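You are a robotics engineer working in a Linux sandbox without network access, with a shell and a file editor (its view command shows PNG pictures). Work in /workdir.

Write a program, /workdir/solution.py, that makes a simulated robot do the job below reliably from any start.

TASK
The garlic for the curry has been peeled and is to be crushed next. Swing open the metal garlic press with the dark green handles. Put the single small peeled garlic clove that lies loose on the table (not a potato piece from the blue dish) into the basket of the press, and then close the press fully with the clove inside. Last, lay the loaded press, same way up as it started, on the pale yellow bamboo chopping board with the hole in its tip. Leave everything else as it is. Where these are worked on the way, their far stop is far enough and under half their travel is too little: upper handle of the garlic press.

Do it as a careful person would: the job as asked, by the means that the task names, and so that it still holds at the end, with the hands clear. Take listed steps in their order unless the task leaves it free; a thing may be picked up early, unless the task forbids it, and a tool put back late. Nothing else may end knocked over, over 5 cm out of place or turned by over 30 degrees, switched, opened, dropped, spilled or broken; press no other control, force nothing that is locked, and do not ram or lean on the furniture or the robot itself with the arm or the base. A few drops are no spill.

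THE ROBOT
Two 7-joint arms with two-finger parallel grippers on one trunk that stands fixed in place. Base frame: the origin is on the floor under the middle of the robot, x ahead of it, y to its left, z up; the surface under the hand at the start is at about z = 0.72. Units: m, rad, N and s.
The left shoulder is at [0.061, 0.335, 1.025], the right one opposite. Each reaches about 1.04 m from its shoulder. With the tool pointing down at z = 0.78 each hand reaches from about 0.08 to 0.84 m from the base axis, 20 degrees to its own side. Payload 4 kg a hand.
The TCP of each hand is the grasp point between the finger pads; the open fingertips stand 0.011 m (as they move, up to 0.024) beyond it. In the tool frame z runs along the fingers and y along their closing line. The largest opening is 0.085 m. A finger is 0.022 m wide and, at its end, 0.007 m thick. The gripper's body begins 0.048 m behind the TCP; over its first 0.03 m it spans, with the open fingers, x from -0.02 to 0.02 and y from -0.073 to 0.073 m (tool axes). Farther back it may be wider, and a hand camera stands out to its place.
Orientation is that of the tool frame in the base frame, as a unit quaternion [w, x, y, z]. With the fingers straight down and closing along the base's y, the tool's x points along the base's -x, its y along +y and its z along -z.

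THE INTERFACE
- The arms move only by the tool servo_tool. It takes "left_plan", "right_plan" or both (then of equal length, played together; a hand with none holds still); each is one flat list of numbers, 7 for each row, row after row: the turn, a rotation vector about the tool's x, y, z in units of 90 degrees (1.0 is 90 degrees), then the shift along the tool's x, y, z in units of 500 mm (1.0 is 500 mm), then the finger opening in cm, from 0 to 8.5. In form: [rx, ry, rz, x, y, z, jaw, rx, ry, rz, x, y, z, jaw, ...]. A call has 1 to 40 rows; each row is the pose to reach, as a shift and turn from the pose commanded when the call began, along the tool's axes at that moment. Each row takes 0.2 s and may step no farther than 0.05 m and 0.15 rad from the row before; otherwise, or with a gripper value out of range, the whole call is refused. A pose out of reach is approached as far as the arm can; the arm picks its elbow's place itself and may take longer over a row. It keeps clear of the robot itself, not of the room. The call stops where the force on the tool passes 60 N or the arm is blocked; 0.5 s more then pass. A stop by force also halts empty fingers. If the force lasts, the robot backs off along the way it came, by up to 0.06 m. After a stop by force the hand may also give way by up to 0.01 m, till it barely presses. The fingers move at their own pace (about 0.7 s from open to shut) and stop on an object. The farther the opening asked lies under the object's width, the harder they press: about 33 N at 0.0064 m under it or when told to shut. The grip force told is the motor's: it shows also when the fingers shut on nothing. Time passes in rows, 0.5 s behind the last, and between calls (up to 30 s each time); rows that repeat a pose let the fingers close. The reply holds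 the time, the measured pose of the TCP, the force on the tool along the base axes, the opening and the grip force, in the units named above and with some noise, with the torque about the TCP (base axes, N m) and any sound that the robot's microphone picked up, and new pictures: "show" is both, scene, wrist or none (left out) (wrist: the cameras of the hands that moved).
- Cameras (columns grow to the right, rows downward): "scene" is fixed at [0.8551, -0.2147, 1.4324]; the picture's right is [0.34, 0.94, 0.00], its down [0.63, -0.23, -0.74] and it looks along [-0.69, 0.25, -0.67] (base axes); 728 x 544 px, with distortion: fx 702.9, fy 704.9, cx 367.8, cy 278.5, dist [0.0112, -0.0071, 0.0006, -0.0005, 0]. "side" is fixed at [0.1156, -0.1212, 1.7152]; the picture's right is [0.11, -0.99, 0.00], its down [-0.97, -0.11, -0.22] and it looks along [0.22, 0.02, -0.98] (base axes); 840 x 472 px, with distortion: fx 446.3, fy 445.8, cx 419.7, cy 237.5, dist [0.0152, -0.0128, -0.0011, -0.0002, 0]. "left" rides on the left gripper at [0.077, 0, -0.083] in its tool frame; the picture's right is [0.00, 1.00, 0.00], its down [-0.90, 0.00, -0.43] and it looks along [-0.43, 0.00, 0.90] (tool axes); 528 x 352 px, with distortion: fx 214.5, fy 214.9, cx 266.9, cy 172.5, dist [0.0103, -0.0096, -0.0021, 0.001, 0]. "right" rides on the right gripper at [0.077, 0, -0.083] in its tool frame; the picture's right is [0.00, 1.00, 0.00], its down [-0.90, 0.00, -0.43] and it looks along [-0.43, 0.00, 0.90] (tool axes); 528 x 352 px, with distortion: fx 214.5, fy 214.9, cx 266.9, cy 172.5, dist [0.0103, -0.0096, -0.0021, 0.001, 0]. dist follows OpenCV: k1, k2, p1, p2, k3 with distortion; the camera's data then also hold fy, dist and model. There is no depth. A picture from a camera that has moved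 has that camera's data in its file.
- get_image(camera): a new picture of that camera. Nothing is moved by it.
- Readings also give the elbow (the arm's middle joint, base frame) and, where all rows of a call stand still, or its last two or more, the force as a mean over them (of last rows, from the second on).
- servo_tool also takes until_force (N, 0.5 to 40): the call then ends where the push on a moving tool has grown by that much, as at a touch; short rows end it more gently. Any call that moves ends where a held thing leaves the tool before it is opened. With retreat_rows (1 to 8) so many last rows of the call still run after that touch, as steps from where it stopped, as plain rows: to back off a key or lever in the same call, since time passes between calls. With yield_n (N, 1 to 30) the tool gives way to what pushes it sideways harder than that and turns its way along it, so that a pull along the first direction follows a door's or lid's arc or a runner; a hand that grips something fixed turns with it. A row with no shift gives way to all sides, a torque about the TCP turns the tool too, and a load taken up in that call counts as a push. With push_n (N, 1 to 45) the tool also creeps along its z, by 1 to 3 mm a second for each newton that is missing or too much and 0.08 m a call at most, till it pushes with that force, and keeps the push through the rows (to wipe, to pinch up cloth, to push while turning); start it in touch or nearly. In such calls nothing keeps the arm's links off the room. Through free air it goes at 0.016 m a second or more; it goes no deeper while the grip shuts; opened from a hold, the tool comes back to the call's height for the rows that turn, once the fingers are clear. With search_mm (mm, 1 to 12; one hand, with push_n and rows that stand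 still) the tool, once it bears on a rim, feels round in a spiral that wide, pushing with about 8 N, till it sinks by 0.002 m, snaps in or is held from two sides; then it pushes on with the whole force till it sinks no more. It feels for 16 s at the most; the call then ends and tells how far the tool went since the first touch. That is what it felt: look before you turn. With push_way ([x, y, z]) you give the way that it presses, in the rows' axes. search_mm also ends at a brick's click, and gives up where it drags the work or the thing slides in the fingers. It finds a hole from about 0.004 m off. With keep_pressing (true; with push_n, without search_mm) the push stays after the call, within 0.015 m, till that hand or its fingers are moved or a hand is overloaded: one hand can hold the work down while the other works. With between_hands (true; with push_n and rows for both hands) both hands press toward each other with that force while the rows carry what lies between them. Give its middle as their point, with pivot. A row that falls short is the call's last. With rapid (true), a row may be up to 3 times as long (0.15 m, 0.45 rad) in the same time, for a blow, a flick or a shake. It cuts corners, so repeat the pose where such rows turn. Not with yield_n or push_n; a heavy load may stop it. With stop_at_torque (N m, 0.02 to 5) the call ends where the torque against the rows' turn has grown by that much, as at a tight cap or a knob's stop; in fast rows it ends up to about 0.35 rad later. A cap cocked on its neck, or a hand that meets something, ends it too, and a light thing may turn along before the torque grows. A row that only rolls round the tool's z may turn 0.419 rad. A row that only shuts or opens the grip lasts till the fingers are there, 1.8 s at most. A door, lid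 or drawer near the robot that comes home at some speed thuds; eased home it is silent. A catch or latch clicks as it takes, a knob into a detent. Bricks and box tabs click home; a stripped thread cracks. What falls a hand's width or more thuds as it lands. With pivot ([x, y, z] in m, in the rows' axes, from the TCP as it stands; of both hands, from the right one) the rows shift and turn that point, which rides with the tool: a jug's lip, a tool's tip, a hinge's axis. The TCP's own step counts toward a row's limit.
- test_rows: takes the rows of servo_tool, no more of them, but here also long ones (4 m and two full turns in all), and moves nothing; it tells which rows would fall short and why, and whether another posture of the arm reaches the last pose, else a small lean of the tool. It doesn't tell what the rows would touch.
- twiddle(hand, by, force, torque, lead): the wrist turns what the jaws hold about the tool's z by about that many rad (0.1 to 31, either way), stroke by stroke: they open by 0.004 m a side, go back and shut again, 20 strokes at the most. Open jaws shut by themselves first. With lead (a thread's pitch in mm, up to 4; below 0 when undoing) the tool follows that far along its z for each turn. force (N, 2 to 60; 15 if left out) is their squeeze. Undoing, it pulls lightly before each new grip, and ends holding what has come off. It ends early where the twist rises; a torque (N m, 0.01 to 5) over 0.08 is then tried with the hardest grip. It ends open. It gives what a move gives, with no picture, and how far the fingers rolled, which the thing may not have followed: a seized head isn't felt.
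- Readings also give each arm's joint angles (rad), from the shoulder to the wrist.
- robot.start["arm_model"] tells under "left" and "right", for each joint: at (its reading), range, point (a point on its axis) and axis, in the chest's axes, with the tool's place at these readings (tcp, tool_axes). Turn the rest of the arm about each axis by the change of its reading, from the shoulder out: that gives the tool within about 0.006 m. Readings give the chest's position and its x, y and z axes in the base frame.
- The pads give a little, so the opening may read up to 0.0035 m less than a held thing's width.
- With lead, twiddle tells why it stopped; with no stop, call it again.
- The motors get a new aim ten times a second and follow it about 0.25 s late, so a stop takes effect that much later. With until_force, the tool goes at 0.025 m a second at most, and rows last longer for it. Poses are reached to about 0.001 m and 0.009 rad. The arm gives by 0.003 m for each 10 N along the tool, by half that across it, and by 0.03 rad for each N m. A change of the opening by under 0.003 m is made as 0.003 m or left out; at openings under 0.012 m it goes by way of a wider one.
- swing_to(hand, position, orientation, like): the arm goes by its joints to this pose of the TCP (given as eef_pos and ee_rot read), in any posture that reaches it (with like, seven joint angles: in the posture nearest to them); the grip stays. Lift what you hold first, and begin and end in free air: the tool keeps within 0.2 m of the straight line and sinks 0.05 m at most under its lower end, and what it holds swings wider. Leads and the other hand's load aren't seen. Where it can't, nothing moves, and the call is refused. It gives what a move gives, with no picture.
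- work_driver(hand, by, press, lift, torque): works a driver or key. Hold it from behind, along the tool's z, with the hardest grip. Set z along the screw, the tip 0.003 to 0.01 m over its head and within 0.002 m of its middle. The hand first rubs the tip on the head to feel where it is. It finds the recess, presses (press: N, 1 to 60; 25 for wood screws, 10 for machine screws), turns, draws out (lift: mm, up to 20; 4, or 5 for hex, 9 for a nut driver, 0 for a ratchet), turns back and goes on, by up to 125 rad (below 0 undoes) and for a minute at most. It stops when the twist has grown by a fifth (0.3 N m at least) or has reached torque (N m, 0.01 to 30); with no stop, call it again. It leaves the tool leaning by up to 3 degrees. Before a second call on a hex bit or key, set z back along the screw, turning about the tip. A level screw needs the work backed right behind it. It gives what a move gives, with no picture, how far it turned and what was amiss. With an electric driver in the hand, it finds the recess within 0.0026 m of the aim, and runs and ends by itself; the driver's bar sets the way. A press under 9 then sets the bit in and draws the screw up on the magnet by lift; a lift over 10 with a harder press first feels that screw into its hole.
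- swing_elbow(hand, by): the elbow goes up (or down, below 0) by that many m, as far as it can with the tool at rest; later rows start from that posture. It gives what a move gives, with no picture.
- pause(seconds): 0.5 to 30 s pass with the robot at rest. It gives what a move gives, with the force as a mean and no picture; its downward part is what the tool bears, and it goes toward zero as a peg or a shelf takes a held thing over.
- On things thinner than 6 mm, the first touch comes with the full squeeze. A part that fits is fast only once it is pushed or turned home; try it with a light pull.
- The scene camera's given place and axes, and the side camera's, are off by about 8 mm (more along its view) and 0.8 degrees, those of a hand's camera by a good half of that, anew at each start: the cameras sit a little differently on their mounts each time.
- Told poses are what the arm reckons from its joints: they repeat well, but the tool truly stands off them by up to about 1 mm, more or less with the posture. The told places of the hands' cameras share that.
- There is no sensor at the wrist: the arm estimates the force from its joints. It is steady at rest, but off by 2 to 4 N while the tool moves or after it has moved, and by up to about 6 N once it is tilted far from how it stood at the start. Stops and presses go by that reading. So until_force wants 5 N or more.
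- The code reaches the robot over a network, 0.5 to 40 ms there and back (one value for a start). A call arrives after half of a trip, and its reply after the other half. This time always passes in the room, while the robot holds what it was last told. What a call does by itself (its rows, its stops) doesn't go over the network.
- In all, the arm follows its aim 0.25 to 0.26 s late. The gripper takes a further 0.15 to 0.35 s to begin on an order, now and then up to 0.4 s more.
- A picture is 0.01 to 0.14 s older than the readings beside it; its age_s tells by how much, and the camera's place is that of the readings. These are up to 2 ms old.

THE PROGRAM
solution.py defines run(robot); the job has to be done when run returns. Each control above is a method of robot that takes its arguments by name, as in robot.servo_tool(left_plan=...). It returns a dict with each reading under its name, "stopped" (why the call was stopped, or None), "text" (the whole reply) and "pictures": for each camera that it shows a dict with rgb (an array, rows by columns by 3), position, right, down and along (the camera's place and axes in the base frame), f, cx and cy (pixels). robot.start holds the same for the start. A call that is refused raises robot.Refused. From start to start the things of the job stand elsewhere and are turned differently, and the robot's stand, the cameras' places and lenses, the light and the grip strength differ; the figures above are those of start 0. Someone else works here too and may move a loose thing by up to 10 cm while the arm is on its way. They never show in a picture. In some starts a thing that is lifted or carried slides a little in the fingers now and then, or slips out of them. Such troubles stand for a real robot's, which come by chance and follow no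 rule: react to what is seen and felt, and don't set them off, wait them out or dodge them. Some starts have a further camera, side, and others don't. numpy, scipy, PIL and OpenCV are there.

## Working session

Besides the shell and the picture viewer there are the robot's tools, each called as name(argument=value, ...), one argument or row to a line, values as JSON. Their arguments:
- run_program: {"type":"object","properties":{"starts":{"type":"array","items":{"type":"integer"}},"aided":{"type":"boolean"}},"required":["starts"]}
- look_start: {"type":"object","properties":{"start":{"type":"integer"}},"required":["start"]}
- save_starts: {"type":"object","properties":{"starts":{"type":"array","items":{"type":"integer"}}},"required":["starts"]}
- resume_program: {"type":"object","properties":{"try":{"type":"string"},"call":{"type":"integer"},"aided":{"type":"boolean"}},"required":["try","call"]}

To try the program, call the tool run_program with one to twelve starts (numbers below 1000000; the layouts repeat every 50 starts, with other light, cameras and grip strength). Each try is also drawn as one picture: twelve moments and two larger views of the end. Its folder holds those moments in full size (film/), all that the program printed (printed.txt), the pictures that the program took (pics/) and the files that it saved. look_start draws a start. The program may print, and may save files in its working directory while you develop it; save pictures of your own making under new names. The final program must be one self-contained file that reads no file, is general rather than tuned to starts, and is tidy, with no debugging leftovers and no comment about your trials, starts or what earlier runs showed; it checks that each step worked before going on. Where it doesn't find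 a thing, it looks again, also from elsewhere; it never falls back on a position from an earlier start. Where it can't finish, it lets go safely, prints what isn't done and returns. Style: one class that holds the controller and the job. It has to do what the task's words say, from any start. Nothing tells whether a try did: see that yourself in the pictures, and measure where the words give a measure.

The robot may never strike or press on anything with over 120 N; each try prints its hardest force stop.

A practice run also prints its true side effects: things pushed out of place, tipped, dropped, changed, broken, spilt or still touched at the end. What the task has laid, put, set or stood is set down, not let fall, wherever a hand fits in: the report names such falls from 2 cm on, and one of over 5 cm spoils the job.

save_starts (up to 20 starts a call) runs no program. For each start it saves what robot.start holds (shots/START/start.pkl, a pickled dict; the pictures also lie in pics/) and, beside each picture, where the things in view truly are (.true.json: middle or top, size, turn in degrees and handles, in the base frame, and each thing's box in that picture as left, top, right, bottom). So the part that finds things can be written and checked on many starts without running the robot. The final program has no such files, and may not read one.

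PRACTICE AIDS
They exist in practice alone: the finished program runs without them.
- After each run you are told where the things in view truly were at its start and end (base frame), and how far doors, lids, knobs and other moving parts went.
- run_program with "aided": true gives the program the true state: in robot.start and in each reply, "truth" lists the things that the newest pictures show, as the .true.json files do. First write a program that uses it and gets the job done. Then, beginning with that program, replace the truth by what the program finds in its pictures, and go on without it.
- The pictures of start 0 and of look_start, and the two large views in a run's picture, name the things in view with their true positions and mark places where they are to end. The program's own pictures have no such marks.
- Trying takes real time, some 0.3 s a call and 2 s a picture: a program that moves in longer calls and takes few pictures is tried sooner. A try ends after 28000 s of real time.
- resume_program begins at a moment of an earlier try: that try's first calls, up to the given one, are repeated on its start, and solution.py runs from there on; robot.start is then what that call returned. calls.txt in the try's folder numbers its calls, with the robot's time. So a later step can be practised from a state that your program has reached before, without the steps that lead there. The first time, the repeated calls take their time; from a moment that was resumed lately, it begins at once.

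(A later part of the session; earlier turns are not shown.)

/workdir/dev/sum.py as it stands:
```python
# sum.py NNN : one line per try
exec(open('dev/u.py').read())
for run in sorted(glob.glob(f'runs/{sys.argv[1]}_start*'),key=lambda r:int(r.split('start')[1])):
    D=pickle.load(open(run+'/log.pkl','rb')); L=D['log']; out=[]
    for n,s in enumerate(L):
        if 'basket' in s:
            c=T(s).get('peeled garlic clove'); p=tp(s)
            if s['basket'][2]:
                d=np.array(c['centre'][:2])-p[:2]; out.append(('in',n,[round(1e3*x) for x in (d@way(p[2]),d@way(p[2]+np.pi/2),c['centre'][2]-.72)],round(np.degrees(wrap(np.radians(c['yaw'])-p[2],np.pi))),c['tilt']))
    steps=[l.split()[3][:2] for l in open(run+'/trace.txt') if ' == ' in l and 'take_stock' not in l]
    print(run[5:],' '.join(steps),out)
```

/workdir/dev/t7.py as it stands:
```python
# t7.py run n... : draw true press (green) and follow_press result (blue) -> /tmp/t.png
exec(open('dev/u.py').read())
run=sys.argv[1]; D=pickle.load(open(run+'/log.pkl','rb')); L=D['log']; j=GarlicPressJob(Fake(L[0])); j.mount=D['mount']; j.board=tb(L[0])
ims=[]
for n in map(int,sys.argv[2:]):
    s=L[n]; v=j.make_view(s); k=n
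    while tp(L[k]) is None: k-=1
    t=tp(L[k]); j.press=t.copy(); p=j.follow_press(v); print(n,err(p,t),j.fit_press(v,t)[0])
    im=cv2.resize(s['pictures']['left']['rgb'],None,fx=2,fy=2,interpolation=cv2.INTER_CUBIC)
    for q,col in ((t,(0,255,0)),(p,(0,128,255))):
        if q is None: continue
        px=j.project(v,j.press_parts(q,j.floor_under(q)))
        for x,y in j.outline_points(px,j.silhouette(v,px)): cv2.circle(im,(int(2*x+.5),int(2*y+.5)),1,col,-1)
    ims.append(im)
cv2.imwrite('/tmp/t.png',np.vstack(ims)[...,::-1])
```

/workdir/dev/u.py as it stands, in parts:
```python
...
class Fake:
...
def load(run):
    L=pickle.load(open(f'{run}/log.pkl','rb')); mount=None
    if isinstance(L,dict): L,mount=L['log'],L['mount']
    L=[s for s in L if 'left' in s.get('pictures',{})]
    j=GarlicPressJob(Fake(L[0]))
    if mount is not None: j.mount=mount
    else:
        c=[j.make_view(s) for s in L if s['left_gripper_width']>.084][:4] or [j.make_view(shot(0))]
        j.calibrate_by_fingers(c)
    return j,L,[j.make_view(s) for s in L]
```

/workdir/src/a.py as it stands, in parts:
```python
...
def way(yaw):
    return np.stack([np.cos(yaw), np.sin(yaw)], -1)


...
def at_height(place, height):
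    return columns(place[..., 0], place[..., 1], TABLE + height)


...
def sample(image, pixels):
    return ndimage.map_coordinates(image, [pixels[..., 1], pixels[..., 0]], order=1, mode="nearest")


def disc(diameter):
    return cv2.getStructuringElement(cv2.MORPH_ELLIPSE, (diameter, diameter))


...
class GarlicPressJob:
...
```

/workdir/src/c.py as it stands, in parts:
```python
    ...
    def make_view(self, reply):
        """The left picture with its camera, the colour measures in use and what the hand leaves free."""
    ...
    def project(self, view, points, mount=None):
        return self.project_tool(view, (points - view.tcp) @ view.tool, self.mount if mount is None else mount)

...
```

run_program(
  starts=[8,12,15,16,17,23,36,1],
  aided=true,
)

```text
start 8: the program ran to its end; ended at 279 s after 167 calls; force stops 0; side effects: none; picture: runs/033_start8/film.png
truly, at the start (base frame, m): upper handle of the garlic press middle [0.302, -0.025, 0.752], turned to -0.0 degrees (shut 0.0, open 125.0); peeled garlic clove middle [0.249, 0.055, 0.725], turned -78.0 degrees; basket of the garlic press top [0.367, -0.047, 0.726], turned 162.0 degrees; garlic press middle [0.312, -0.029, 0.738], turned 162.0 degrees; bamboo chopping board top [0.479, 0.239, 0.73], turned 90.0 degrees; rice cooker COOK key middle [0.584, -0.439, 0.86], slid to -0.0 (shut 0.0, open 0.002); piece of potato middle [0.533, -0.245, 0.735], turned -87.0 degrees; dial middle [0.64, -0.135, 0.768], turned to 0.0 degrees (shut 0.0, open 355.0); blue dish middle [0.545, -0.275, 0.743], turned 90.0 degrees; bamboo chopping board middle [0.469, 0.249, 0.725], turned 116.0 degrees; piece of potato middle [0.516, -0.288, 0.734], turned -41.0 degrees; piece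 of potato middle [0.575, -0.261, 0.737], turned 41.0 degrees; rice cooker OFF key middle [0.584, -0.464, 0.86], slid to -0.0 (shut 0.0, open 0.002); small black dish middle [0.47, -0.135, 0.73], turned 90.0 degrees; piece of carrot middle [0.399, -0.254, 0.737], turned -25.0 degrees; piece of potato middle [0.558, -0.307, 0.736], turned -125.0 degrees
truly, at the end (base frame, m): upper handle of the garlic press middle [0.475, 0.237, 0.763], turned to -0.0 degrees (shut 0.0, open 125.0); peeled garlic clove middle [-12.55, 79.249, -99.994], turned -90.0 degrees; basket of the garlic press top [0.446, 0.298, 0.736], turned -64.0 degrees; garlic press middle [0.471, 0.246, 0.749], turned -64.0 degrees; bamboo chopping board top [0.479, 0.239, 0.73], turned 90.0 degrees; rice cooker lid middle [0.425, -0.51, 0.901], turned to -0.0 degrees (shut 0.0, open 92.0); bamboo chopping board middle [0.469, 0.249, 0.725], turned 116.0 degrees; peeled onion middle [0.31, 0.256, 0.749], turned 130.0 degrees; carrot peeling middle [0.547, 0.111, 0.743], turned 91.0 degrees; carrot peeling middle [0.54, 0.102, 0.746], turned 94.0 degrees; onion skin middle [0.546, 0.082, 0.744], turned 90.0 degrees; curry plate middle [0.705, 0.335, 0.742], turned 90.0 degrees; onion skin middle [0.53, 0.062, 0.751], turned 86.0 degrees; outer onion layer middle [0.577, 0.093, 0.751], turned 90.0 degrees; onion skin middle [0.595, 0.096, 0.737], turned 90.0 degrees; folded paper box middle [0.564, 0.05, 0.74], turned 79.0 degrees
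truly, parts that move: upper handle of the garlic press turns from 0 (shut) to 125 (open) degrees: -0 at the start, -0 to 125 on the way, -0 at the end; rice cooker COOK key slides from 0 (shut) to 2 (open) mm: -0 at the start, -0 to -0 on the way, -0 at the end; dial turns from 0 (shut) to 355 (open) degrees: 0 at the start, 0 to 0 on the way, 0 at the end; rice cooker OFF key slides from 0 (shut) to 2 (open) mm: -0 at the start, -0 to -0 on the way, -0 at the end; rice cooker lid turns from 0 (shut) to 92 (open) degrees: -0 at the start, -0 to -0 on the way, -0 at the end; rice cooker WARM key slides from 0 (shut) to 2 (open) mm: -0 at the start, -0 to -0 on the way, -0 at the end
While laying the press on the board: the arm stopped (stopped in row 6 (left hand): the held thing left the tool; the commanded pose is now the measured one).
The loaded press lies shut on the board.
calls 168 t 279.0 cpu 10

start 12: the program ran to its end; ended at 265 s after 154 calls; force stops 0; side effects: none; picture: runs/033_start12/film.png
truly, at the start (base frame, m): upper handle of the garlic press middle [0.43, 0.012, 0.752], turned to -0.0 degrees (shut 0.0, open 125.0); peeled garlic clove middle [0.344, 0.131, 0.725], turned 104.0 degrees; basket of the garlic press top [0.497, -0.002, 0.726], turned 168.0 degrees; garlic press middle [0.44, 0.01, 0.738], turned 168.0 degrees; bamboo chopping board top [0.579, 0.239, 0.73], turned 90.0 degrees; peeled onion middle [0.41, 0.256, 0.749], turned 130.0 degrees; block of curry roux middle [0.428, -0.121, 0.733], turned 90.0 degrees; block of curry roux middle [0.461, -0.121, 0.733], turned 90.0 degrees; block of curry roux middle [0.428, -0.159, 0.733], turned 90.0 degrees; block of curry roux middle [0.461,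 -0.159, 0.733], turned 90.0 degrees; roux tray middle [0.445, -0.14, 0.73], turned 90.0 degrees; piece of carrot middle [0.463, -0.246, 0.738], turned 109.0 degrees; piece of carrot middle [0.499, -0.254, 0.737], turned -25.0 degrees; small black dish middle [0.57, -0.135, 0.73], turned 90.0 degrees; piece of carrot middle [0.443, -0.278, 0.736], turned 90.0 degrees; white dish middle [0.475, -0.275, 0.74], turned 90.0 degrees
truly, at the end (base frame, m): upper handle of the garlic press middle [0.575, 0.236, 0.763], turned to -0.0 degrees (shut 0.0, open 125.0); peeled garlic clove middle [-12.45, 79.252, -99.995], turned 72.0 degrees; basket of the garlic press top [0.546, 0.298, 0.736], turned -64.0 degrees; garlic press middle [0.571, 0.246, 0.749], turned -64.0 degrees; bamboo chopping board top [0.579, 0.239, 0.73], turned 90.0 degrees; bamboo chopping board middle [0.569, 0.249, 0.725], turned 116.0 degrees; peeled onion middle [0.41, 0.256, 0.749], turned 130.0 degrees; rice cooker lid middle [0.525, -0.51, 0.901], turned to -0.0 degrees (shut 0.0, open 92.0); carrot peeling middle [0.647, 0.111, 0.743], turned 91.0 degrees; carrot peeling middle [0.64, 0.102, 0.746], turned 94.0 degrees; onion skin middle [0.646, 0.082, 0.744], turned 90.0 degrees; curry plate middle [0.805, 0.335, 0.742], turned 90.0 degrees; onion skin middle [0.63, 0.062, 0.751], turned 86.0 degrees; outer onion layer middle [0.677, 0.093, 0.751], turned 90.0 degrees; onion skin middle [0.695, 0.096, 0.737], turned 90.0 degrees; folded paper box middle [0.664, 0.05, 0.74], turned 79.0 degrees
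truly, parts that move: upper handle of the garlic press turns from 0 (shut) to 125 (open) degrees: -0 at the start, -0 to 125 on the way, -0 at the end; rice cooker lid turns from 0 (shut) to 92 (open) degrees: -0 at the start, -0 to -0 on the way, -0 at the end; rice cooker OFF key slides from 0 (shut) to 2 (open) mm: -0 at the start, -0 to -0 on the way, -0 at the end; rice cooker COOK key slides from 0 (shut) to 2 (open) mm: -0 at the start, -0 to -0 on the way, -0 at the end
While opening the press: the press is not where it was.
The loaded press lies shut on the board.
calls 155 t 264.6 cpu 9

start 15: the program ran to its end; ended at 238 s after 141 calls; force stops 0; side effects: none; picture: runs/033_start15/film.png
truly, at the start (base frame, m): upper handle of the garlic press middle [0.46, -0.108, 0.752], turned to -0.0 degrees (shut 0.0, open 125.0); peeled garlic clove middle [0.386, -0.08, 0.725], turned 41.0 degrees; basket of the garlic press top [0.46, -0.04, 0.726], turned -90.0 degrees; garlic press middle [0.46, -0.098, 0.738], turned -90.0 degrees; bamboo chopping board top [0.528, 0.189, 0.73], turned 90.0 degrees; small black dish middle [0.52, -0.185, 0.73], turned 90.0 degrees; piece of carrot middle [0.449, -0.304, 0.737], turned -25.0 degrees; block of curry roux middle [0.412, -0.209, 0.733], turned 90.0 degrees; piece of carrot middle [0.413, -0.295, 0.738], turned 109.0 degrees; block of curry roux middle [0.412, -0.171, 0.733], turned 90.0 degrees; piece of potato middle [0.583, -0.295, 0.735], turned -87.0 degrees; piece of carrot middle [0.453, -0.341, 0.738], turned 112.0 degrees; peeled onion middle [0.36, 0.206, 0.749], turned 130.0 degrees; white dish middle [0.425, -0.325, 0.74], turned 90.0 degrees; block of curry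 roux middle [0.379, -0.209, 0.733], turned 90.0 degrees; roux tray middle [0.395, -0.19, 0.73], turned 90.0 degrees
truly, at the end (base frame, m): upper handle of the garlic press middle [0.525, 0.186, 0.763], turned to -0.0 degrees (shut 0.0, open 125.0); peeled garlic clove middle [-12.531, 79.197, -99.995], turned 79.0 degrees; basket of the garlic press top [0.495, 0.247, 0.736], turned -64.0 degrees; garlic press middle [0.521, 0.195, 0.749], turned -64.0 degrees; bamboo chopping board top [0.528, 0.189, 0.73], turned 90.0 degrees; bamboo chopping board middle [0.518, 0.199, 0.725], turned 116.0 degrees; rice cooker lid middle [0.475, -0.56, 0.901], turned to -0.0 degrees (shut 0.0, open 92.0); peeled onion middle [0.36, 0.206, 0.749], turned 130.0 degrees; carrot peeling middle [0.597, 0.061, 0.743], turned 91.0 degrees; carrot peeling middle [0.59, 0.052, 0.746], turned 94.0 degrees; onion skin middle [0.596, 0.032, 0.744], turned 90.0 degrees; curry plate middle [0.755, 0.285, 0.742], turned 90.0 degrees; onion skin middle [0.58, 0.013, 0.751], turned 86.0 degrees; outer onion layer middle [0.627, 0.043, 0.751], turned 90.0 degrees; onion skin middle [0.645, 0.047, 0.737], turned 90.0 degrees; folded paper box middle [0.614, 0.0, 0.74], turned 79.0 degrees
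truly, parts that move: upper handle of the garlic press turns from 0 (shut) to 125 (open) degrees: -0 at the start, -0 to 125 on the way, -0 at the end; rice cooker lid turns from 0 (shut) to 92 (open) degrees: -0 at the start, -0 to -0 on the way, -0 at the end; rice cooker OFF key slides from 0 (shut) to 2 (open) mm: -0 at the start, -0 to -0 on the way, -0 at the end; rice cooker COOK key slides from 0 (shut) to 2 (open) mm: -0 at the start, -0 to -0 on the way, -0 at the end; rice cooker WARM key slides from 0 (shut) to 2 (open) mm: -0 at the start, -0 to -0 on the way, -0 at the end
The loaded press lies shut on the board.
calls 142 t 238.3 cpu 9

start 16: the program ran to its end; ended at 249 s after 144 calls; force stops 0; side effects: none; picture: runs/033_start16/film.png
truly, at the start (base frame, m): upper handle of the garlic press middle [0.307, 0.019, 0.752], turned to -0.0 degrees (shut 0.0, open 125.0); peeled garlic clove middle [0.315, 0.175, 0.725], turned 71.0 degrees; basket of the garlic press top [0.374, 0.006, 0.726], turned 169.0 degrees; garlic press middle [0.317, 0.017, 0.738], turned 169.0 degrees; bamboo chopping board top [0.479, 0.239, 0.73], turned 90.0 degrees; block of curry roux middle [0.361, -0.121, 0.733], turned 90.0 degrees; block of curry roux middle [0.328, -0.121, 0.733], turned 90.0 degrees; block of curry roux middle [0.361, -0.159, 0.733], turned 90.0 degrees; roux tray middle [0.345, -0.14, 0.73], turned 90.0 degrees; block of curry roux middle [0.328, -0.159, 0.733], turned 90.0 degrees; small black dish middle [0.47, -0.135, 0.73], turned 90.0 degrees; onion skin middle [0.53, 0.062, 0.751], turned 86.0 degrees; onion end middle [0.529, 0.01, 0.726], turned 110.0 degrees; piece of carrot middle [0.363, -0.246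, 0.738], turned 109.0 degrees; piece of carrot middle [0.399, -0.254, 0.737], turned -25.0 degrees; bamboo chopping board middle [0.469, 0.249, 0.725], turned 116.0 degrees
truly, at the end (base frame, m): upper handle of the garlic press middle [0.475, 0.236, 0.763], turned to -0.0 degrees (shut 0.0, open 125.0); peeled garlic clove middle [-12.55, 79.252, -99.995], turned 80.0 degrees; basket of the garlic press top [0.445, 0.297, 0.736], turned -64.0 degrees; garlic press middle [0.47, 0.245, 0.749], turned -64.0 degrees; bamboo chopping board top [0.479, 0.239, 0.73], turned 90.0 degrees; rice cooker lid middle [0.425, -0.51, 0.901], turned to -0.0 degrees (shut 0.0, open 92.0); bamboo chopping board middle [0.469, 0.249, 0.725], turned 116.0 degrees; peeled onion middle [0.31, 0.256, 0.749], turned 130.0 degrees; carrot peeling middle [0.547, 0.111, 0.743], turned 91.0 degrees; carrot peeling middle [0.54, 0.102, 0.746], turned 94.0 degrees; onion skin middle [0.546, 0.082, 0.744], turned 90.0 degrees; curry plate middle [0.705, 0.335, 0.742], turned 90.0 degrees; onion skin middle [0.53, 0.062, 0.751], turned 86.0 degrees; outer onion layer middle [0.577, 0.093, 0.751], turned 90.0 degrees; onion skin middle [0.595, 0.096, 0.737], turned 90.0 degrees; folded paper box middle [0.564, 0.05, 0.74], turned 79.0 degrees
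truly, parts that move: upper handle of the garlic press turns from 0 (shut) to 125 (open) degrees: -0 at the start, -0 to 125 on the way, -0 at the end; rice cooker lid turns from 0 (shut) to 92 (open) degrees: -0 at the start, -0 to -0 on the way, -0 at the end; rice cooker WARM key slides from 0 (shut) to 2 (open) mm: -0 at the start, -0 to -0 on the way, -0 at the end; rice cooker OFF key slides from 0 (shut) to 2 (open) mm: -0 at the start, -0 to -0 on the way, -0 at the end; rice cooker MENU key slides from 0 (shut) to 2 (open) mm: -0 at the start, -0 to -0 on the way, -0 at the end; rice cooker COOK key slides from 0 (shut) to 2 (open) mm: -0 at the start, -0 to -0 on the way, -0 at the end; rice cooker OPEN button slides from 0 (shut) to 4 (open) mm: -0 at the start, -0 to -0 on the way, -0 at the end; dial turns from 0 (shut) to 355 (open) degrees: 0 at the start, 0 to 0 on the way, 0 at the end
The loaded press lies shut on the board.
calls 145 t 249.5 cpu 9

start 17: the program ran to its end; ended at 258 s after 143 calls; force stops 0; side effects: none; picture: runs/033_start17/film.png
truly, at the start (base frame, m): upper handle of the garlic press middle [0.371, 0.016, 0.752], turned to -0.0 degrees (shut 0.0, open 125.0); peeled garlic clove middle [0.496, 0.081, 0.725], turned -14.0 degrees; basket of the garlic press top [0.438, 0.03, 0.726], turned -168.0 degrees; garlic press middle [0.381, 0.018, 0.738], turned -168.0 degrees; bamboo chopping board top [0.529, 0.239, 0.73], turned 90.0 degrees; small black dish middle [0.52, -0.135, 0.73], turned 90.0 degrees; piece of potato middle [0.583, -0.245, 0.735], turned -87.0 degrees; piece of carrot middle [0.449, -0.254, 0.737], turned -25.0 degrees; block of curry roux middle [0.411, -0.159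, 0.733], turned 90.0 degrees; dial middle [0.69, -0.135, 0.768], turned to 0.0 degrees (shut 0.0, open 355.0); piece of carrot middle [0.413, -0.246, 0.738], turned 109.0 degrees; block of curry roux middle [0.411, -0.121, 0.733], turned 90.0 degrees; blue dish middle [0.595, -0.275, 0.743], turned 90.0 degrees; piece of carrot middle [0.452, -0.292, 0.738], turned 112.0 degrees; piece of potato middle [0.566, -0.288, 0.734], turned -41.0 degrees; white dish middle [0.425, -0.275, 0.74], turned 90.0 degrees
truly, at the end (base frame, m): upper handle of the garlic press middle [0.524, 0.236, 0.763], turned to -0.0 degrees (shut 0.0, open 125.0); peeled garlic clove middle [-12.499, 79.252, -99.995], turned 67.0 degrees; basket of the garlic press top [0.494, 0.297, 0.736], turned -64.0 degrees; garlic press middle [0.52, 0.245, 0.749], turned -64.0 degrees; bamboo chopping board top [0.529, 0.239, 0.73], turned 90.0 degrees; bamboo chopping board middle [0.519, 0.249, 0.725], turned 116.0 degrees; rice cooker lid middle [0.475, -0.51, 0.901], turned to -0.0 degrees (shut 0.0, open 92.0); peeled onion middle [0.36, 0.256, 0.749], turned 130.0 degrees; carrot peeling middle [0.597, 0.111, 0.743], turned 91.0 degrees; carrot peeling middle [0.59, 0.102, 0.746], turned 94.0 degrees; onion skin middle [0.596, 0.082, 0.744], turned 90.0 degrees; curry plate middle [0.755, 0.335, 0.742], turned 90.0 degrees; onion skin middle [0.58, 0.062, 0.751], turned 86.0 degrees; outer onion layer middle [0.627, 0.093, 0.751], turned 90.0 degrees; onion skin middle [0.645, 0.096, 0.737], turned 90.0 degrees; folded paper box middle [0.614, 0.05, 0.74], turned 79.0 degrees
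truly, parts that move: upper handle of the garlic press turns from 0 (shut) to 125 (open) degrees: -0 at the start, -0 to 125 on the way, -0 at the end; dial turns from 0 (shut) to 355 (open) degrees: 0 at the start, 0 to 0 on the way, 0 at the end; rice cooker lid turns from 0 (shut) to 92 (open) degrees: -0 at the start, -0 to -0 on the way, -0 at the end; rice cooker WARM key slides from 0 (shut) to 2 (open) mm: -0 at the start, -0 to -0 on the way, -0 at the end; rice cooker OFF key slides from 0 (shut) to 2 (open) mm: -0 at the start, -0 to -0 on the way, -0 at the end; rice cooker MENU key slides from 0 (shut) to 2 (open) mm: -0 at the start, -0 to -0 on the way, -0 at the end; rice cooker COOK key slides from 0 (shut) to 2 (open) mm: -0 at the start, -0 to -0 on the way, -0 at the end
The loaded press lies shut on the board.
calls 144 t 257.5 cpu 9

start 23: the program ran to its end; ended at 250 s after 146 calls; force stops 0; side effects: none; picture: runs/033_start23/film.png
truly, at the start (base frame, m): upper handle of the garlic press middle [0.454, -0.083, 0.752], turned to -0.0 degrees (shut 0.0, open 125.0); peeled garlic clove middle [0.337, 0.292, 0.725], turned 5.0 degrees; basket of the garlic press top [0.388, -0.066, 0.726], turned -14.0 degrees; garlic press middle [0.444, -0.08, 0.738], turned -14.0 degrees; bamboo chopping board top [0.528, 0.189, 0.73], turned 90.0 degrees; peeled onion middle [0.36, 0.206, 0.749], turned 130.0 degrees; block of curry roux middle [0.412, -0.171, 0.733], turned 90.0 degrees; block of curry roux middle [0.379, -0.171, 0.733], turned 90.0 degrees; block of curry roux middle [0.412, -0.209, 0.733], turned 90.0 degrees; block of curry roux middle [0.379, -0.209, 0.733], turned 90.0 degrees; bamboo chopping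 board middle [0.518, 0.199, 0.725], turned 116.0 degrees; roux tray middle [0.395, -0.19, 0.73], turned 90.0 degrees; small black dish middle [0.52, -0.185, 0.73], turned 90.0 degrees; piece of carrot middle [0.413, -0.295, 0.738], turned 109.0 degrees; piece of carrot middle [0.449, -0.304, 0.737], turned -25.0 degrees; white dish middle [0.425, -0.325, 0.74], turned 90.0 degrees
truly, at the end (base frame, m): upper handle of the garlic press middle [0.525, 0.187, 0.763], turned to -0.0 degrees (shut 0.0, open 125.0); peeled garlic clove middle [-12.531, 79.195, -99.994], turned -122.0 degrees; basket of the garlic press top [0.495, 0.248, 0.736], turned -64.0 degrees; garlic press middle [0.52, 0.196, 0.749], turned -64.0 degrees; bamboo chopping board top [0.528, 0.189, 0.73], turned 90.0 degrees; bamboo chopping board middle [0.518, 0.199, 0.725], turned 116.0 degrees; rice cooker lid middle [0.475, -0.56, 0.901], turned to -0.0 degrees (shut 0.0, open 92.0); peeled onion middle [0.36, 0.206, 0.749], turned 130.0 degrees; carrot peeling middle [0.597, 0.061, 0.743], turned 91.0 degrees; carrot peeling middle [0.59, 0.052, 0.746], turned 94.0 degrees; onion skin middle [0.596, 0.032, 0.744], turned 90.0 degrees; curry plate middle [0.755, 0.285, 0.742], turned 90.0 degrees; onion skin middle [0.58, 0.013, 0.751], turned 86.0 degrees; outer onion layer middle [0.627, 0.043, 0.751], turned 90.0 degrees; onion skin middle [0.645, 0.047, 0.737], turned 90.0 degrees; folded paper box middle [0.614, 0.0, 0.74], turned 79.0 degrees
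truly, parts that move: upper handle of the garlic press turns from 0 (shut) to 125 (open) degrees: -0 at the start, -0 to 125 on the way, -0 at the end; rice cooker lid turns from 0 (shut) to 92 (open) degrees: -0 at the start, -0 to -0 on the way, -0 at the end; rice cooker OFF key slides from 0 (shut) to 2 (open) mm: -0 at the start, -0 to -0 on the way, -0 at the end; rice cooker COOK key slides from 0 (shut) to 2 (open) mm: -0 at the start, -0 to -0 on the way, -0 at the end
The loaded press lies shut on the board.
calls 147 t 250.3 cpu 9

start 36: the program ran to its end; ended at 326 s after 197 calls; force stops 0; side effects: none; picture: runs/033_start36/film.png
truly, at the start (base frame, m): upper handle of the garlic press middle [0.448, -0.007, 0.752], turned to -0.0 degrees (shut 0.0, open 125.0); peeled garlic clove middle [0.343, -0.113, 0.725], turned 15.0 degrees; basket of the garlic press top [0.382, -0.024, 0.726], turned 15.0 degrees; garlic press middle [0.438, -0.009, 0.738], turned 15.0 degrees; bamboo chopping board top [0.529, 0.189, 0.73], turned 90.0 degrees; bamboo chopping board middle [0.519, 0.199, 0.725], turned 116.0 degrees; peeled onion middle [0.36, 0.206, 0.749], turned 130.0 degrees; carrot peeling middle [0.597, 0.061, 0.743], turned 91.0 degrees; carrot peeling middle [0.59, 0.052, 0.746], turned 94.0 degrees; onion skin middle [0.58, 0.012, 0.751], turned 86.0 degrees; onion skin middle [0.596, 0.032, 0.744], turned 90.0 degrees; outer onion layer middle [0.627, 0.043, 0.751], turned 90.0 degrees; onion skin middle [0.645, 0.046, 0.737], turned 90.0 degrees; block of curry roux middle [0.411, -0.171, 0.733], turned 90.0 degrees; block of curry roux middle [0.378, -0.171, 0.733], turned 90.0 degrees; block of curry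 roux middle [0.411, -0.209, 0.733], turned 90.0 degrees
truly, at the end (base frame, m): upper handle of the garlic press middle [0.396, 0.027, 0.777], turned to 15.2 degrees (shut 0.0, open 125.0); peeled garlic clove middle [0.416, 0.084, 0.731], turned 88.0 degrees; basket of the garlic press top [0.413, 0.089, 0.726], turned -105.0 degrees; garlic press middle [0.398, 0.033, 0.738], turned -105.0 degrees; bamboo chopping board top [0.529, 0.189, 0.73], turned 90.0 degrees; rice cooker lid middle [0.475, -0.56, 0.901], turned to -0.0 degrees (shut 0.0, open 92.0); peeled onion middle [0.36, 0.206, 0.749], turned 130.0 degrees; onion skin middle [0.58, 0.012, 0.751], turned 86.0 degrees; carrot peeling middle [0.59, 0.052, 0.746], turned 94.0 degrees; carrot peeling middle [0.597, 0.061, 0.743], turned 91.0 degrees; onion skin middle [0.596, 0.032, 0.744], turned 90.0 degrees; bamboo chopping board middle [0.519, 0.199, 0.725], turned 116.0 degrees; outer onion layer middle [0.627, 0.043, 0.751], turned 90.0 degrees; onion end middle [0.579, -0.04, 0.726], turned 110.0 degrees; folded paper box middle [0.614, 0.0, 0.74], turned 79.0 degrees; onion skin middle [0.645, 0.046, 0.737], turned 90.0 degrees
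truly, parts that move: upper handle of the garlic press turns from 0 (shut) to 125 (open) degrees: -0 at the start, -0 to 125 on the way, 15.2 at the end; rice cooker lid turns from 0 (shut) to 92 (open) degrees: -0 at the start, -0 to -0 on the way, -0 at the end; rice cooker OFF key slides from 0 (shut) to 2 (open) mm: -0 at the start, -0 to -0 on the way, -0 at the end; rice cooker COOK key slides from 0 (shut) to 2 (open) mm: -0 at the start, -0 to -0 on the way, -0 at the end; rice cooker WARM key slides from 0 (shut) to 2 (open) mm: -0 at the start, -0 to -0 on the way, -0 at the end
BASKET own True true False
While pressing the handle home: the press is not where it was.
While pressing the handle home: the press is not where it was.
While pressing the handle home: the press is not where it was.
While pressing the handle home: the press is not where it was.
While pressing the handle home: the press is not where it was.
While pressing the handle home: the press is not where it was.
While pressing the handle home: the press is not where it was.
While pressing the handle home: the press is not where it was.
Not done: pressing the handle home and what follows it.
calls 198 t 325.8 cpu 11

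start 1: the program ran to its end; ended at 237 s after 140 calls; force stops 0; side effects: none; picture: runs/033_start1/film.png
truly, at the start (base frame, m): upper handle of the garlic press middle [0.423, -0.024, 0.752], turned to -0.0 degrees (shut 0.0, open 125.0); peeled garlic clove middle [0.326, 0.072, 0.725], turned 35.0 degrees; basket of the garlic press top [0.484, 0.007, 0.726], turned -153.0 degrees; garlic press middle [0.432, -0.019, 0.738], turned -153.0 degrees; bamboo chopping board top [0.529, 0.239, 0.73], turned 90.0 degrees; small black dish middle [0.52, -0.135, 0.73], turned 90.0 degrees; piece of carrot middle [0.449, -0.254, 0.737], turned -25.0 degrees; piece of potato middle [0.583, -0.245, 0.735], turned -87.0 degrees; block of curry roux middle [0.411, -0.159, 0.733], turned 90.0 degrees; piece of carrot middle [0.413, -0.246, 0.738], turned 109.0 degrees; piece of carrot middle [0.452, -0.292, 0.738], turned 112.0 degrees; blue dish middle [0.595, -0.275, 0.743], turned 90.0 degrees; block of curry roux middle [0.411, -0.121, 0.733], turned 90.0 degrees; piece of potato middle [0.566, -0.288, 0.734], turned -41.0 degrees; dial middle [0.69, -0.135, 0.768], turned to 0.0 degrees (shut 0.0, open 355.0); white dish middle [0.425, -0.275, 0.74], turned 90.0 degrees
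truly, at the end (base frame, m): upper handle of the garlic press middle [0.525, 0.238, 0.763], turned to -0.0 degrees (shut 0.0, open 125.0); peeled garlic clove middle [-12.499, 79.252, -99.995], turned 62.0 degrees; basket of the garlic press top [0.495, 0.299, 0.736], turned -64.0 degrees; garlic press middle [0.52, 0.247, 0.749], turned -64.0 degrees; bamboo chopping board top [0.529, 0.239, 0.73], turned 90.0 degrees; bamboo chopping board middle [0.519, 0.249, 0.725], turned 116.0 degrees; rice cooker lid middle [0.475, -0.51, 0.901], turned to -0.0 degrees (shut 0.0, open 92.0); peeled onion middle [0.36, 0.256, 0.749], turned 130.0 degrees; carrot peeling middle [0.597, 0.111, 0.743], turned 91.0 degrees; carrot peeling middle [0.59, 0.102, 0.746], turned 94.0 degrees; onion skin middle [0.596, 0.082, 0.744], turned 90.0 degrees; curry plate middle [0.755, 0.335, 0.742], turned 90.0 degrees; onion skin middle [0.58, 0.062, 0.751], turned 86.0 degrees; outer onion layer middle [0.627, 0.093, 0.751], turned 90.0 degrees; onion skin middle [0.645, 0.096, 0.737], turned 90.0 degrees; folded paper box middle [0.614, 0.05, 0.74], turned 79.0 degrees
truly, parts that move: upper handle of the garlic press turns from 0 (shut) to 125 (open) degrees: -0 at the start, -0 to 125 on the way, -0 at the end; dial turns from 0 (shut) to 355 (open) degrees: 0 at the start, 0 to 0 on the way, 0 at the end; rice cooker lid turns from 0 (shut) to 92 (open) degrees: -0 at the start, -0 to -0 on the way, -0 at the end; rice cooker WARM key slides from 0 (shut) to 2 (open) mm: -0 at the start, -0 to -0 on the way, -0 at the end; rice cooker OFF key slides from 0 (shut) to 2 (open) mm: -0 at the start, -0 to -0 on the way, -0 at the end; rice cooker MENU key slides from 0 (shut) to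 2 (open) mm: -0 at the start, -0 to -0 on the way, -0 at the end; rice cooker COOK key slides from 0 (shut) to 2 (open) mm: -0 at the start, -0 to -0 on the way, -0 at the end
The loaded press lies shut on the board.
calls 141 t 236.5 cpu 9
```

```bash
cd /workdir; python3 dev/sum.py 033; python3 dev/rep.py runs/033_start36 | grep -A16 "== close_press"; python3 dev/rep.py runs/033_start8 | grep -A40 "== lay_on"; cat > dev/t8.py <<'E'
# t8.py runs... : basket crops
exec(open('dev/u.py').read())
ims=[]
for run in sys.argv[1:]:
    D=pickle.load(open(run+'/log.pkl','rb')); L=D['log']; j=GarlicPressJob(Fake(L[0])); j.mount=D['mount']; seen=Counter()
    for n,s in enumerate(L):
        if 'basket' in s:
            p,own,true=s['basket']; seen[true]+=1
            if seen[true]>1: continue
            v=j.make_view(s); u,w=np.mgrid[-.005:.06:.0004,-.022:.022:.0004]
            px=j.project(v,at_height(p[:2]+u[...,None]*way(p[2])+w[...,None]*way(p[2]+np.pi/2),.012)).astype(np.float32)
            im=cv2.remap(s['pictures']['left']['rgb'],px,None,cv2.INTER_CUBIC); cv2.putText(im,f"{run.split('start')[1]} {int(own)}{int(true)}",(2,12),0,.45,(0,255,255)); ims.append(im)
c=12; ims+=[ims[0]*0]*(-len(ims)%c)
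cv2.imwrite('/tmp/t.png',np.vstack([np.hstack(ims[i:i+c]) for i in range(0,len(ims),c)])[...,::-1])
E
python3 dev/t8.py runs/031_* runs/033_*
```

```text
033_start1 su op op lo cl cr la le [('in', 80, [29, 6, 11], -13, 7)]
033_start8 su op op lo cl cr la le la le [('in', 84, [32, -5, 11], 9, 7)]
033_start12 su op le op op lo cl cr la le [('in', 94, [30, 5, 11], -4, 7)]
033_start15 su op op lo cl cr la le [('in', 83, [32, 4, 11], 0, 7)]
033_start16 su op op lo cl cr la le [('in', 84, [30, 5, 11], 3, 7)]
033_start17 su op op lo cl cr la le [('in', 83, [28, 2, 11], -6, 7)]
033_start23 su op op lo cl cr la le [('in', 86, [25, -6, 11], -17, 7)]
033_start36 su op op lo cl cr le cr le cr le cr le cr le cr le cr le cr le le [('in', 90, [30, 3, 11], 13, 7)]
90 162.8 == close_press
  90 work_place None
  94 follow_press [419. 115. 255. 125.] [ 0.6 -1.9 -1.3  0. ]
  97 follow_press [419. 115. 255. 125.] [ 0.5 -1.7 -1.2  0. ]
  98 grasp None w 0.0228 F [2.5, 4.2, 3.5] h [443. 209. 148. 255. -75.] 
  99 swing_handle False w 0.0228 F [0.7, 1.5, 0.4] h [394.  18. 145. 255.   5.] 
  100 swing_handle False w 0.0228 F [3.6, 1.3, -0.3] h [384. -16.  99. 255.  28.] 
102 191.9 == take_stock
  106 see_press [408. 119. 260.  16.] [ -0.2 -12.    4.8   1.2]
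106 200.1 == take_stock
  108 see_press [409. 119. 259.  16.] [ -0.4 -11.6   4.5   0.9]
108 201.3 == crush_clove
  111 follow_press [417. 111. 256.  16.] [ 5.3 -1.7  0.7  0.9]
111 207.3 == let_go
114 210.3 == take_stock
  117 see_press [408. 119. 260.  16.] [  0.2 -12.3   4.9   1.3]
117 215.6 == take_stock
115 213.2 == lay_on_board
  118 see_board [474. 238. 116.] [-0.5 -4.1 -0.1]
  121 follow_press [429. 120. 256.   0.] [ 1.1 -2.2  1.   0. ]
  123 follow_press [430. 119. 256.   0.] [ 1.4 -0.6  0.4  0. ]
  126 follow_press [430. 119. 256.   0.] [ 1.5 -0.3  0.3  0. ]
  127 grasp None w 0.0231 F [-0.8, 0.4, -0.2] h [405.  20.  27.  75.   0.] 
128 229.7 == let_go
131 233.9 == take_stock
  134 see_press [432. 120. 255.   0.] [ 0.  -1.3  0.3  0. ]
134 239.7 == take_stock
  136 see_press [427. 122. 257.   0.] [-0.2 -6.5  2.2  0. ]
136 240.9 == lay_on_board
  139 see_board [474. 238. 116.] [-0.4 -3.8 -0. ]
  142 follow_press [430. 120. 256.   0.] [ 0.8 -2.9  1.1  0. ]
  144 follow_press [432. 119. 255.   0.] [ 1.2 -0.6  0.3  0. ]
  147 follow_press [432. 119. 255.   0.] [ 1.5 -0.6  0.2  0. ]
  148 grasp None w 0.0229 F [-0.9, 0.2, 0.2] h [406.  20.  28.  75.  -0.] 
  150 press_sag -0.6 [[0.409, 0.038, 0.778], 0] h [406.  20.  68.  82.  -0.]
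  152 press_sag -0.6 [[0.399, 0.036, 0.777], 0] h [406.  20.  67. 116.   0.]
  154 press_sag -0.5 [[0.424, 0.112, 0.779], 0] h [432.  96.  68. 116.  -0.]
  156 press_sag 2.0 [[0.448, 0.186, 0.773], 2] h [456. 170.  68. 116.  -0.]
  158 press_sag 2.2 [[0.47, 0.246, 0.773], 2] h [478. 230.  67. 116.   0.]
  158 carry None w 0.0229 F [0.0, -0.9, -2.2] h [478. 230.  67. 116.   0.] 
  159 see_board [474. 238. 123.] [-0.9 -3.5  7.4]
  161 set_down None w 0.0343 F [-2.2, 0.8, 0.3] h [479. 230.  42. 116.  -1.] 
162 270.1 == take_stock
  166 see_press [433. 323. -64.   0.] [ 0.5 -0.6 -0.2  0. ]
  166 see_board [474. 240. 117.] [ 0.7 -4.7  1.5]
166 278.0 == let_go
```

View /tmp/t.png

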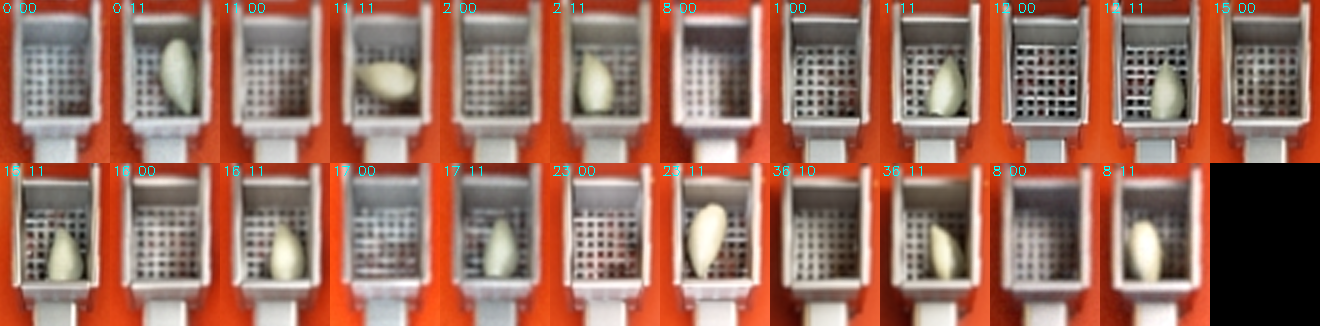

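```bash
cd /workdir; cat > /tmp/q3.py <<'E'
exec(open('dev/u.py').read())
np.set_printoptions(precision=2,suppress=True,linewidth=200)
for run in sys.argv[1:]:
    D=pickle.load(open(run+'/log.pkl','rb')); L=D['log']; j=GarlicPressJob(Fake(L[0])); j.mount=D['mount']; seen=Counter(); out=[]
    for n,s in enumerate(L):
        if 'basket' in s:
            p,own,true=s['basket']; seen[true]+=1
            if seen[true]>1: continue
            v=j.make_view(s); u,w=np.mgrid[.014:.0461:.001,-.012:.0121:.001]
            px=j.project(v,at_height(p[:2]+u[...,None]*way(p[2])+w[...,None]*way(p[2]+np.pi/2),.012))
            g=sample(v.green,px); y=sample(v.yellow,px); b=g-y
            ys=ndimage.minimum_filter(y,footprint=disc(5))[2:-2,2:-2]; gs=ndimage.minimum_filter(g,footprint=disc(5))[2:-2,2:-2]
            rel=y/(g+20); rs=ndimage.minimum_filter(ndimage.gaussian_filter(rel,1),footprint=disc(5))[2:-2,2:-2]
            out.append((bool(true),np.array([ys.max(),ys.max()-np.percentile(y,35),gs.max()/np.median(g),100*(rs.max()-np.percentile(rel,35))])))
    print(run[5:],*out)
E
python3 /tmp/q3.py runs/031_* runs/033_*; sed -i 's/p=j.follow_press(v);/p=j.see_press([v]) if j.reply and s["left_eef_pos"][2]>.95 else j.follow_press(v);/' dev/t7.py; python3 dev/t7.py runs/033_start36 106; python3 -c "
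import cv2; a=cv2.imread('/tmp/t.png'); cv2.imwrite('/tmp/t.png',cv2.resize(a[100:400,300:800],None,fx=2,fy=2))"
```

```text
031_start0 (False, array([ 3.88, 10.87,  1.24,  8.44], dtype=float32)) (True, array([14.9 , 14.98,  1.42,  8.08], dtype=float32))
031_start11 (False, array([8.28, 5.  , 1.19, 9.05], dtype=float32)) (True, array([29.73, 24.14,  1.67, 11.79], dtype=float32))
031_start2 (False, array([8.24, 1.73, 1.17, 3.57], dtype=float32)) (True, array([30.9 , 22.43,  1.76,  8.25], dtype=float32))
031_start8 (False, array([8.92, 8.03, 1.26, 9.82], dtype=float32))
033_start1 (False, array([6.74, 2.61, 1.27, 5.07], dtype=float32)) (True, array([27.45, 21.66,  1.63, 11.45], dtype=float32))
033_start12 (False, array([3.78, 3.4 , 1.12, 2.71], dtype=float32)) (True, array([21.94, 20.3 ,  1.68, 10.18], dtype=float32))
033_start15 (False, array([10.06,  4.33,  1.35,  6.77], dtype=float32)) (True, array([28.26, 22.15,  1.77,  8.23], dtype=float32))
033_start16 (False, array([8.4 , 2.98, 1.17, 3.81], dtype=float32)) (True, array([29.32, 23.28,  1.61, 10.6 ], dtype=float32))
033_start17 (False, array([3.64, 6.79, 1.33, 4.6 ], dtype=float32)) (True, array([18.91, 18.04,  1.73,  9.  ], dtype=float32))
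033_start23 (False, array([7.98, 4.16, 1.33, 5.74], dtype=float32)) (True, array([19.62, 11.13,  1.64,  5.95], dtype=float32))
033_start36 (False, array([12.09,  2.54,  1.34, 11.85], dtype=float32)) (True, array([32.09, 22.6 ,  1.7 , 12.89], dtype=float32))
033_start8 (False, array([6.09, 4.14, 1.32, 8.13], dtype=float32)) (True, array([25.53, 19.32,  2.  , 12.13], dtype=float32))
106 [ -0.2 -11.9   4.8   1.2] 0.4892916964472796
```

View /tmp/t.png

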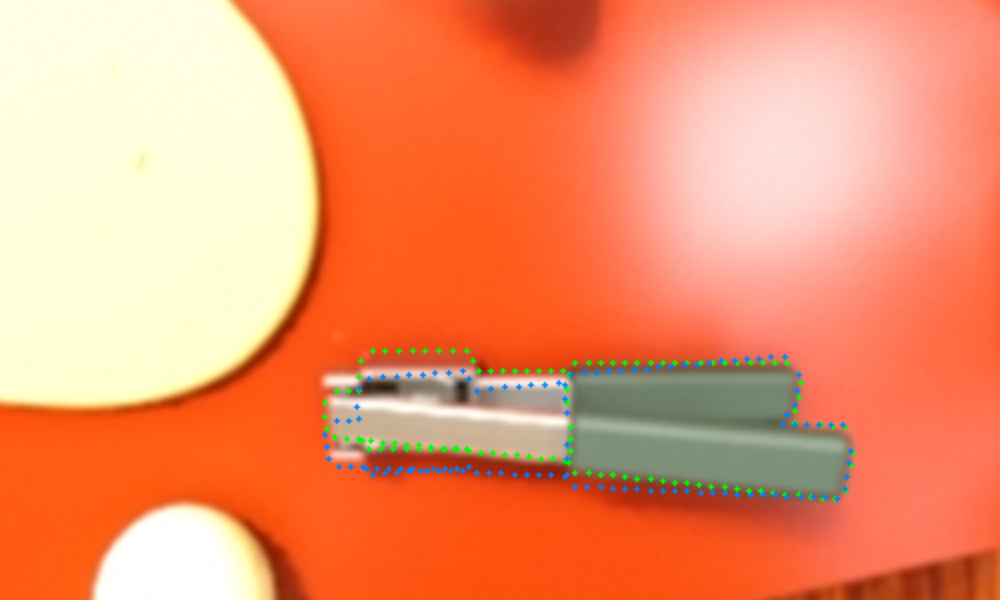

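```bash
cd /workdir; cat > /tmp/q3.py <<'E'
exec(open('dev/u.py').read())
np.set_printoptions(precision=2,suppress=True,linewidth=200)
for run in sys.argv[1:]:
    D=pickle.load(open(run+'/log.pkl','rb')); L=D['log']; j=GarlicPressJob(Fake(L[0])); j.mount=D['mount']; seen=Counter(); out=[]; ref=None
    for n,s in enumerate(L):
        if 'basket' in s:
            p,own,true=s['basket']; seen[true]+=1
            if seen[true]>3: continue
            v=j.make_view(s); u,w=np.mgrid[.013:.0431:.001,-.011:.0111:.001]
            px=j.project(v,at_height(p[:2]+u[...,None]*way(p[2])+w[...,None]*way(p[2]+np.pi/2),.012))
            g=sample(v.green,px); y=sample(v.yellow,px)
            f=np.array([ndimage.gaussian_filter(x,1.5) for x in (g,y)])/np.median(g)
            if ref is None: ref=f; continue
            d=f-ref; o=[]
            for e in (d[0],d[1],d[0]+2*d[1]):
                o.append(ndimage.minimum_filter(e-np.median(e),footprint=disc(5)).max())
            out.append((int(true),np.array(o)))
    print(run[5:],*out)
E
python3 /tmp/q3.py runs/028_* runs/031_* runs/033_*
```

```text
028_start0 (0, array([0.12, 0.02, 0.09], dtype=float32)) (0, array([0.15, 0.04, 0.12], dtype=float32))
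028_start2 (1, array([0.7 , 0.1 , 0.84], dtype=float32))
031_start0 (1, array([0.53, 0.16, 0.74], dtype=float32))
031_start11 (1, array([0.95, 0.16, 1.13], dtype=float32))
031_start2 (1, array([0.63, 0.12, 0.76], dtype=float32)) (1, array([0.62, 0.12, 0.77], dtype=float32)) (1, array([0.67, 0.13, 0.81], dtype=float32))
031_start8 (0, array([0.14, 0.02, 0.13], dtype=float32)) (0, array([0.1 , 0.01, 0.07], dtype=float32))
033_start1 (1, array([0.78, 0.11, 0.9 ], dtype=float32))
033_start12 (1, array([0.76, 0.14, 1.05], dtype=float32))
033_start15 (1, array([1.01, 0.13, 1.32], dtype=float32))
033_start16 (1, array([0.81, 0.12, 1.01], dtype=float32))
033_start17 (1, array([0.85, 0.14, 0.98], dtype=float32))
033_start23 (1, array([0.53, 0.09, 0.74], dtype=float32))
033_start36 (1, array([1.01, 0.12, 1.24], dtype=float32))
033_start8 (1, array([0.59, 0.12, 0.72], dtype=float32))
```

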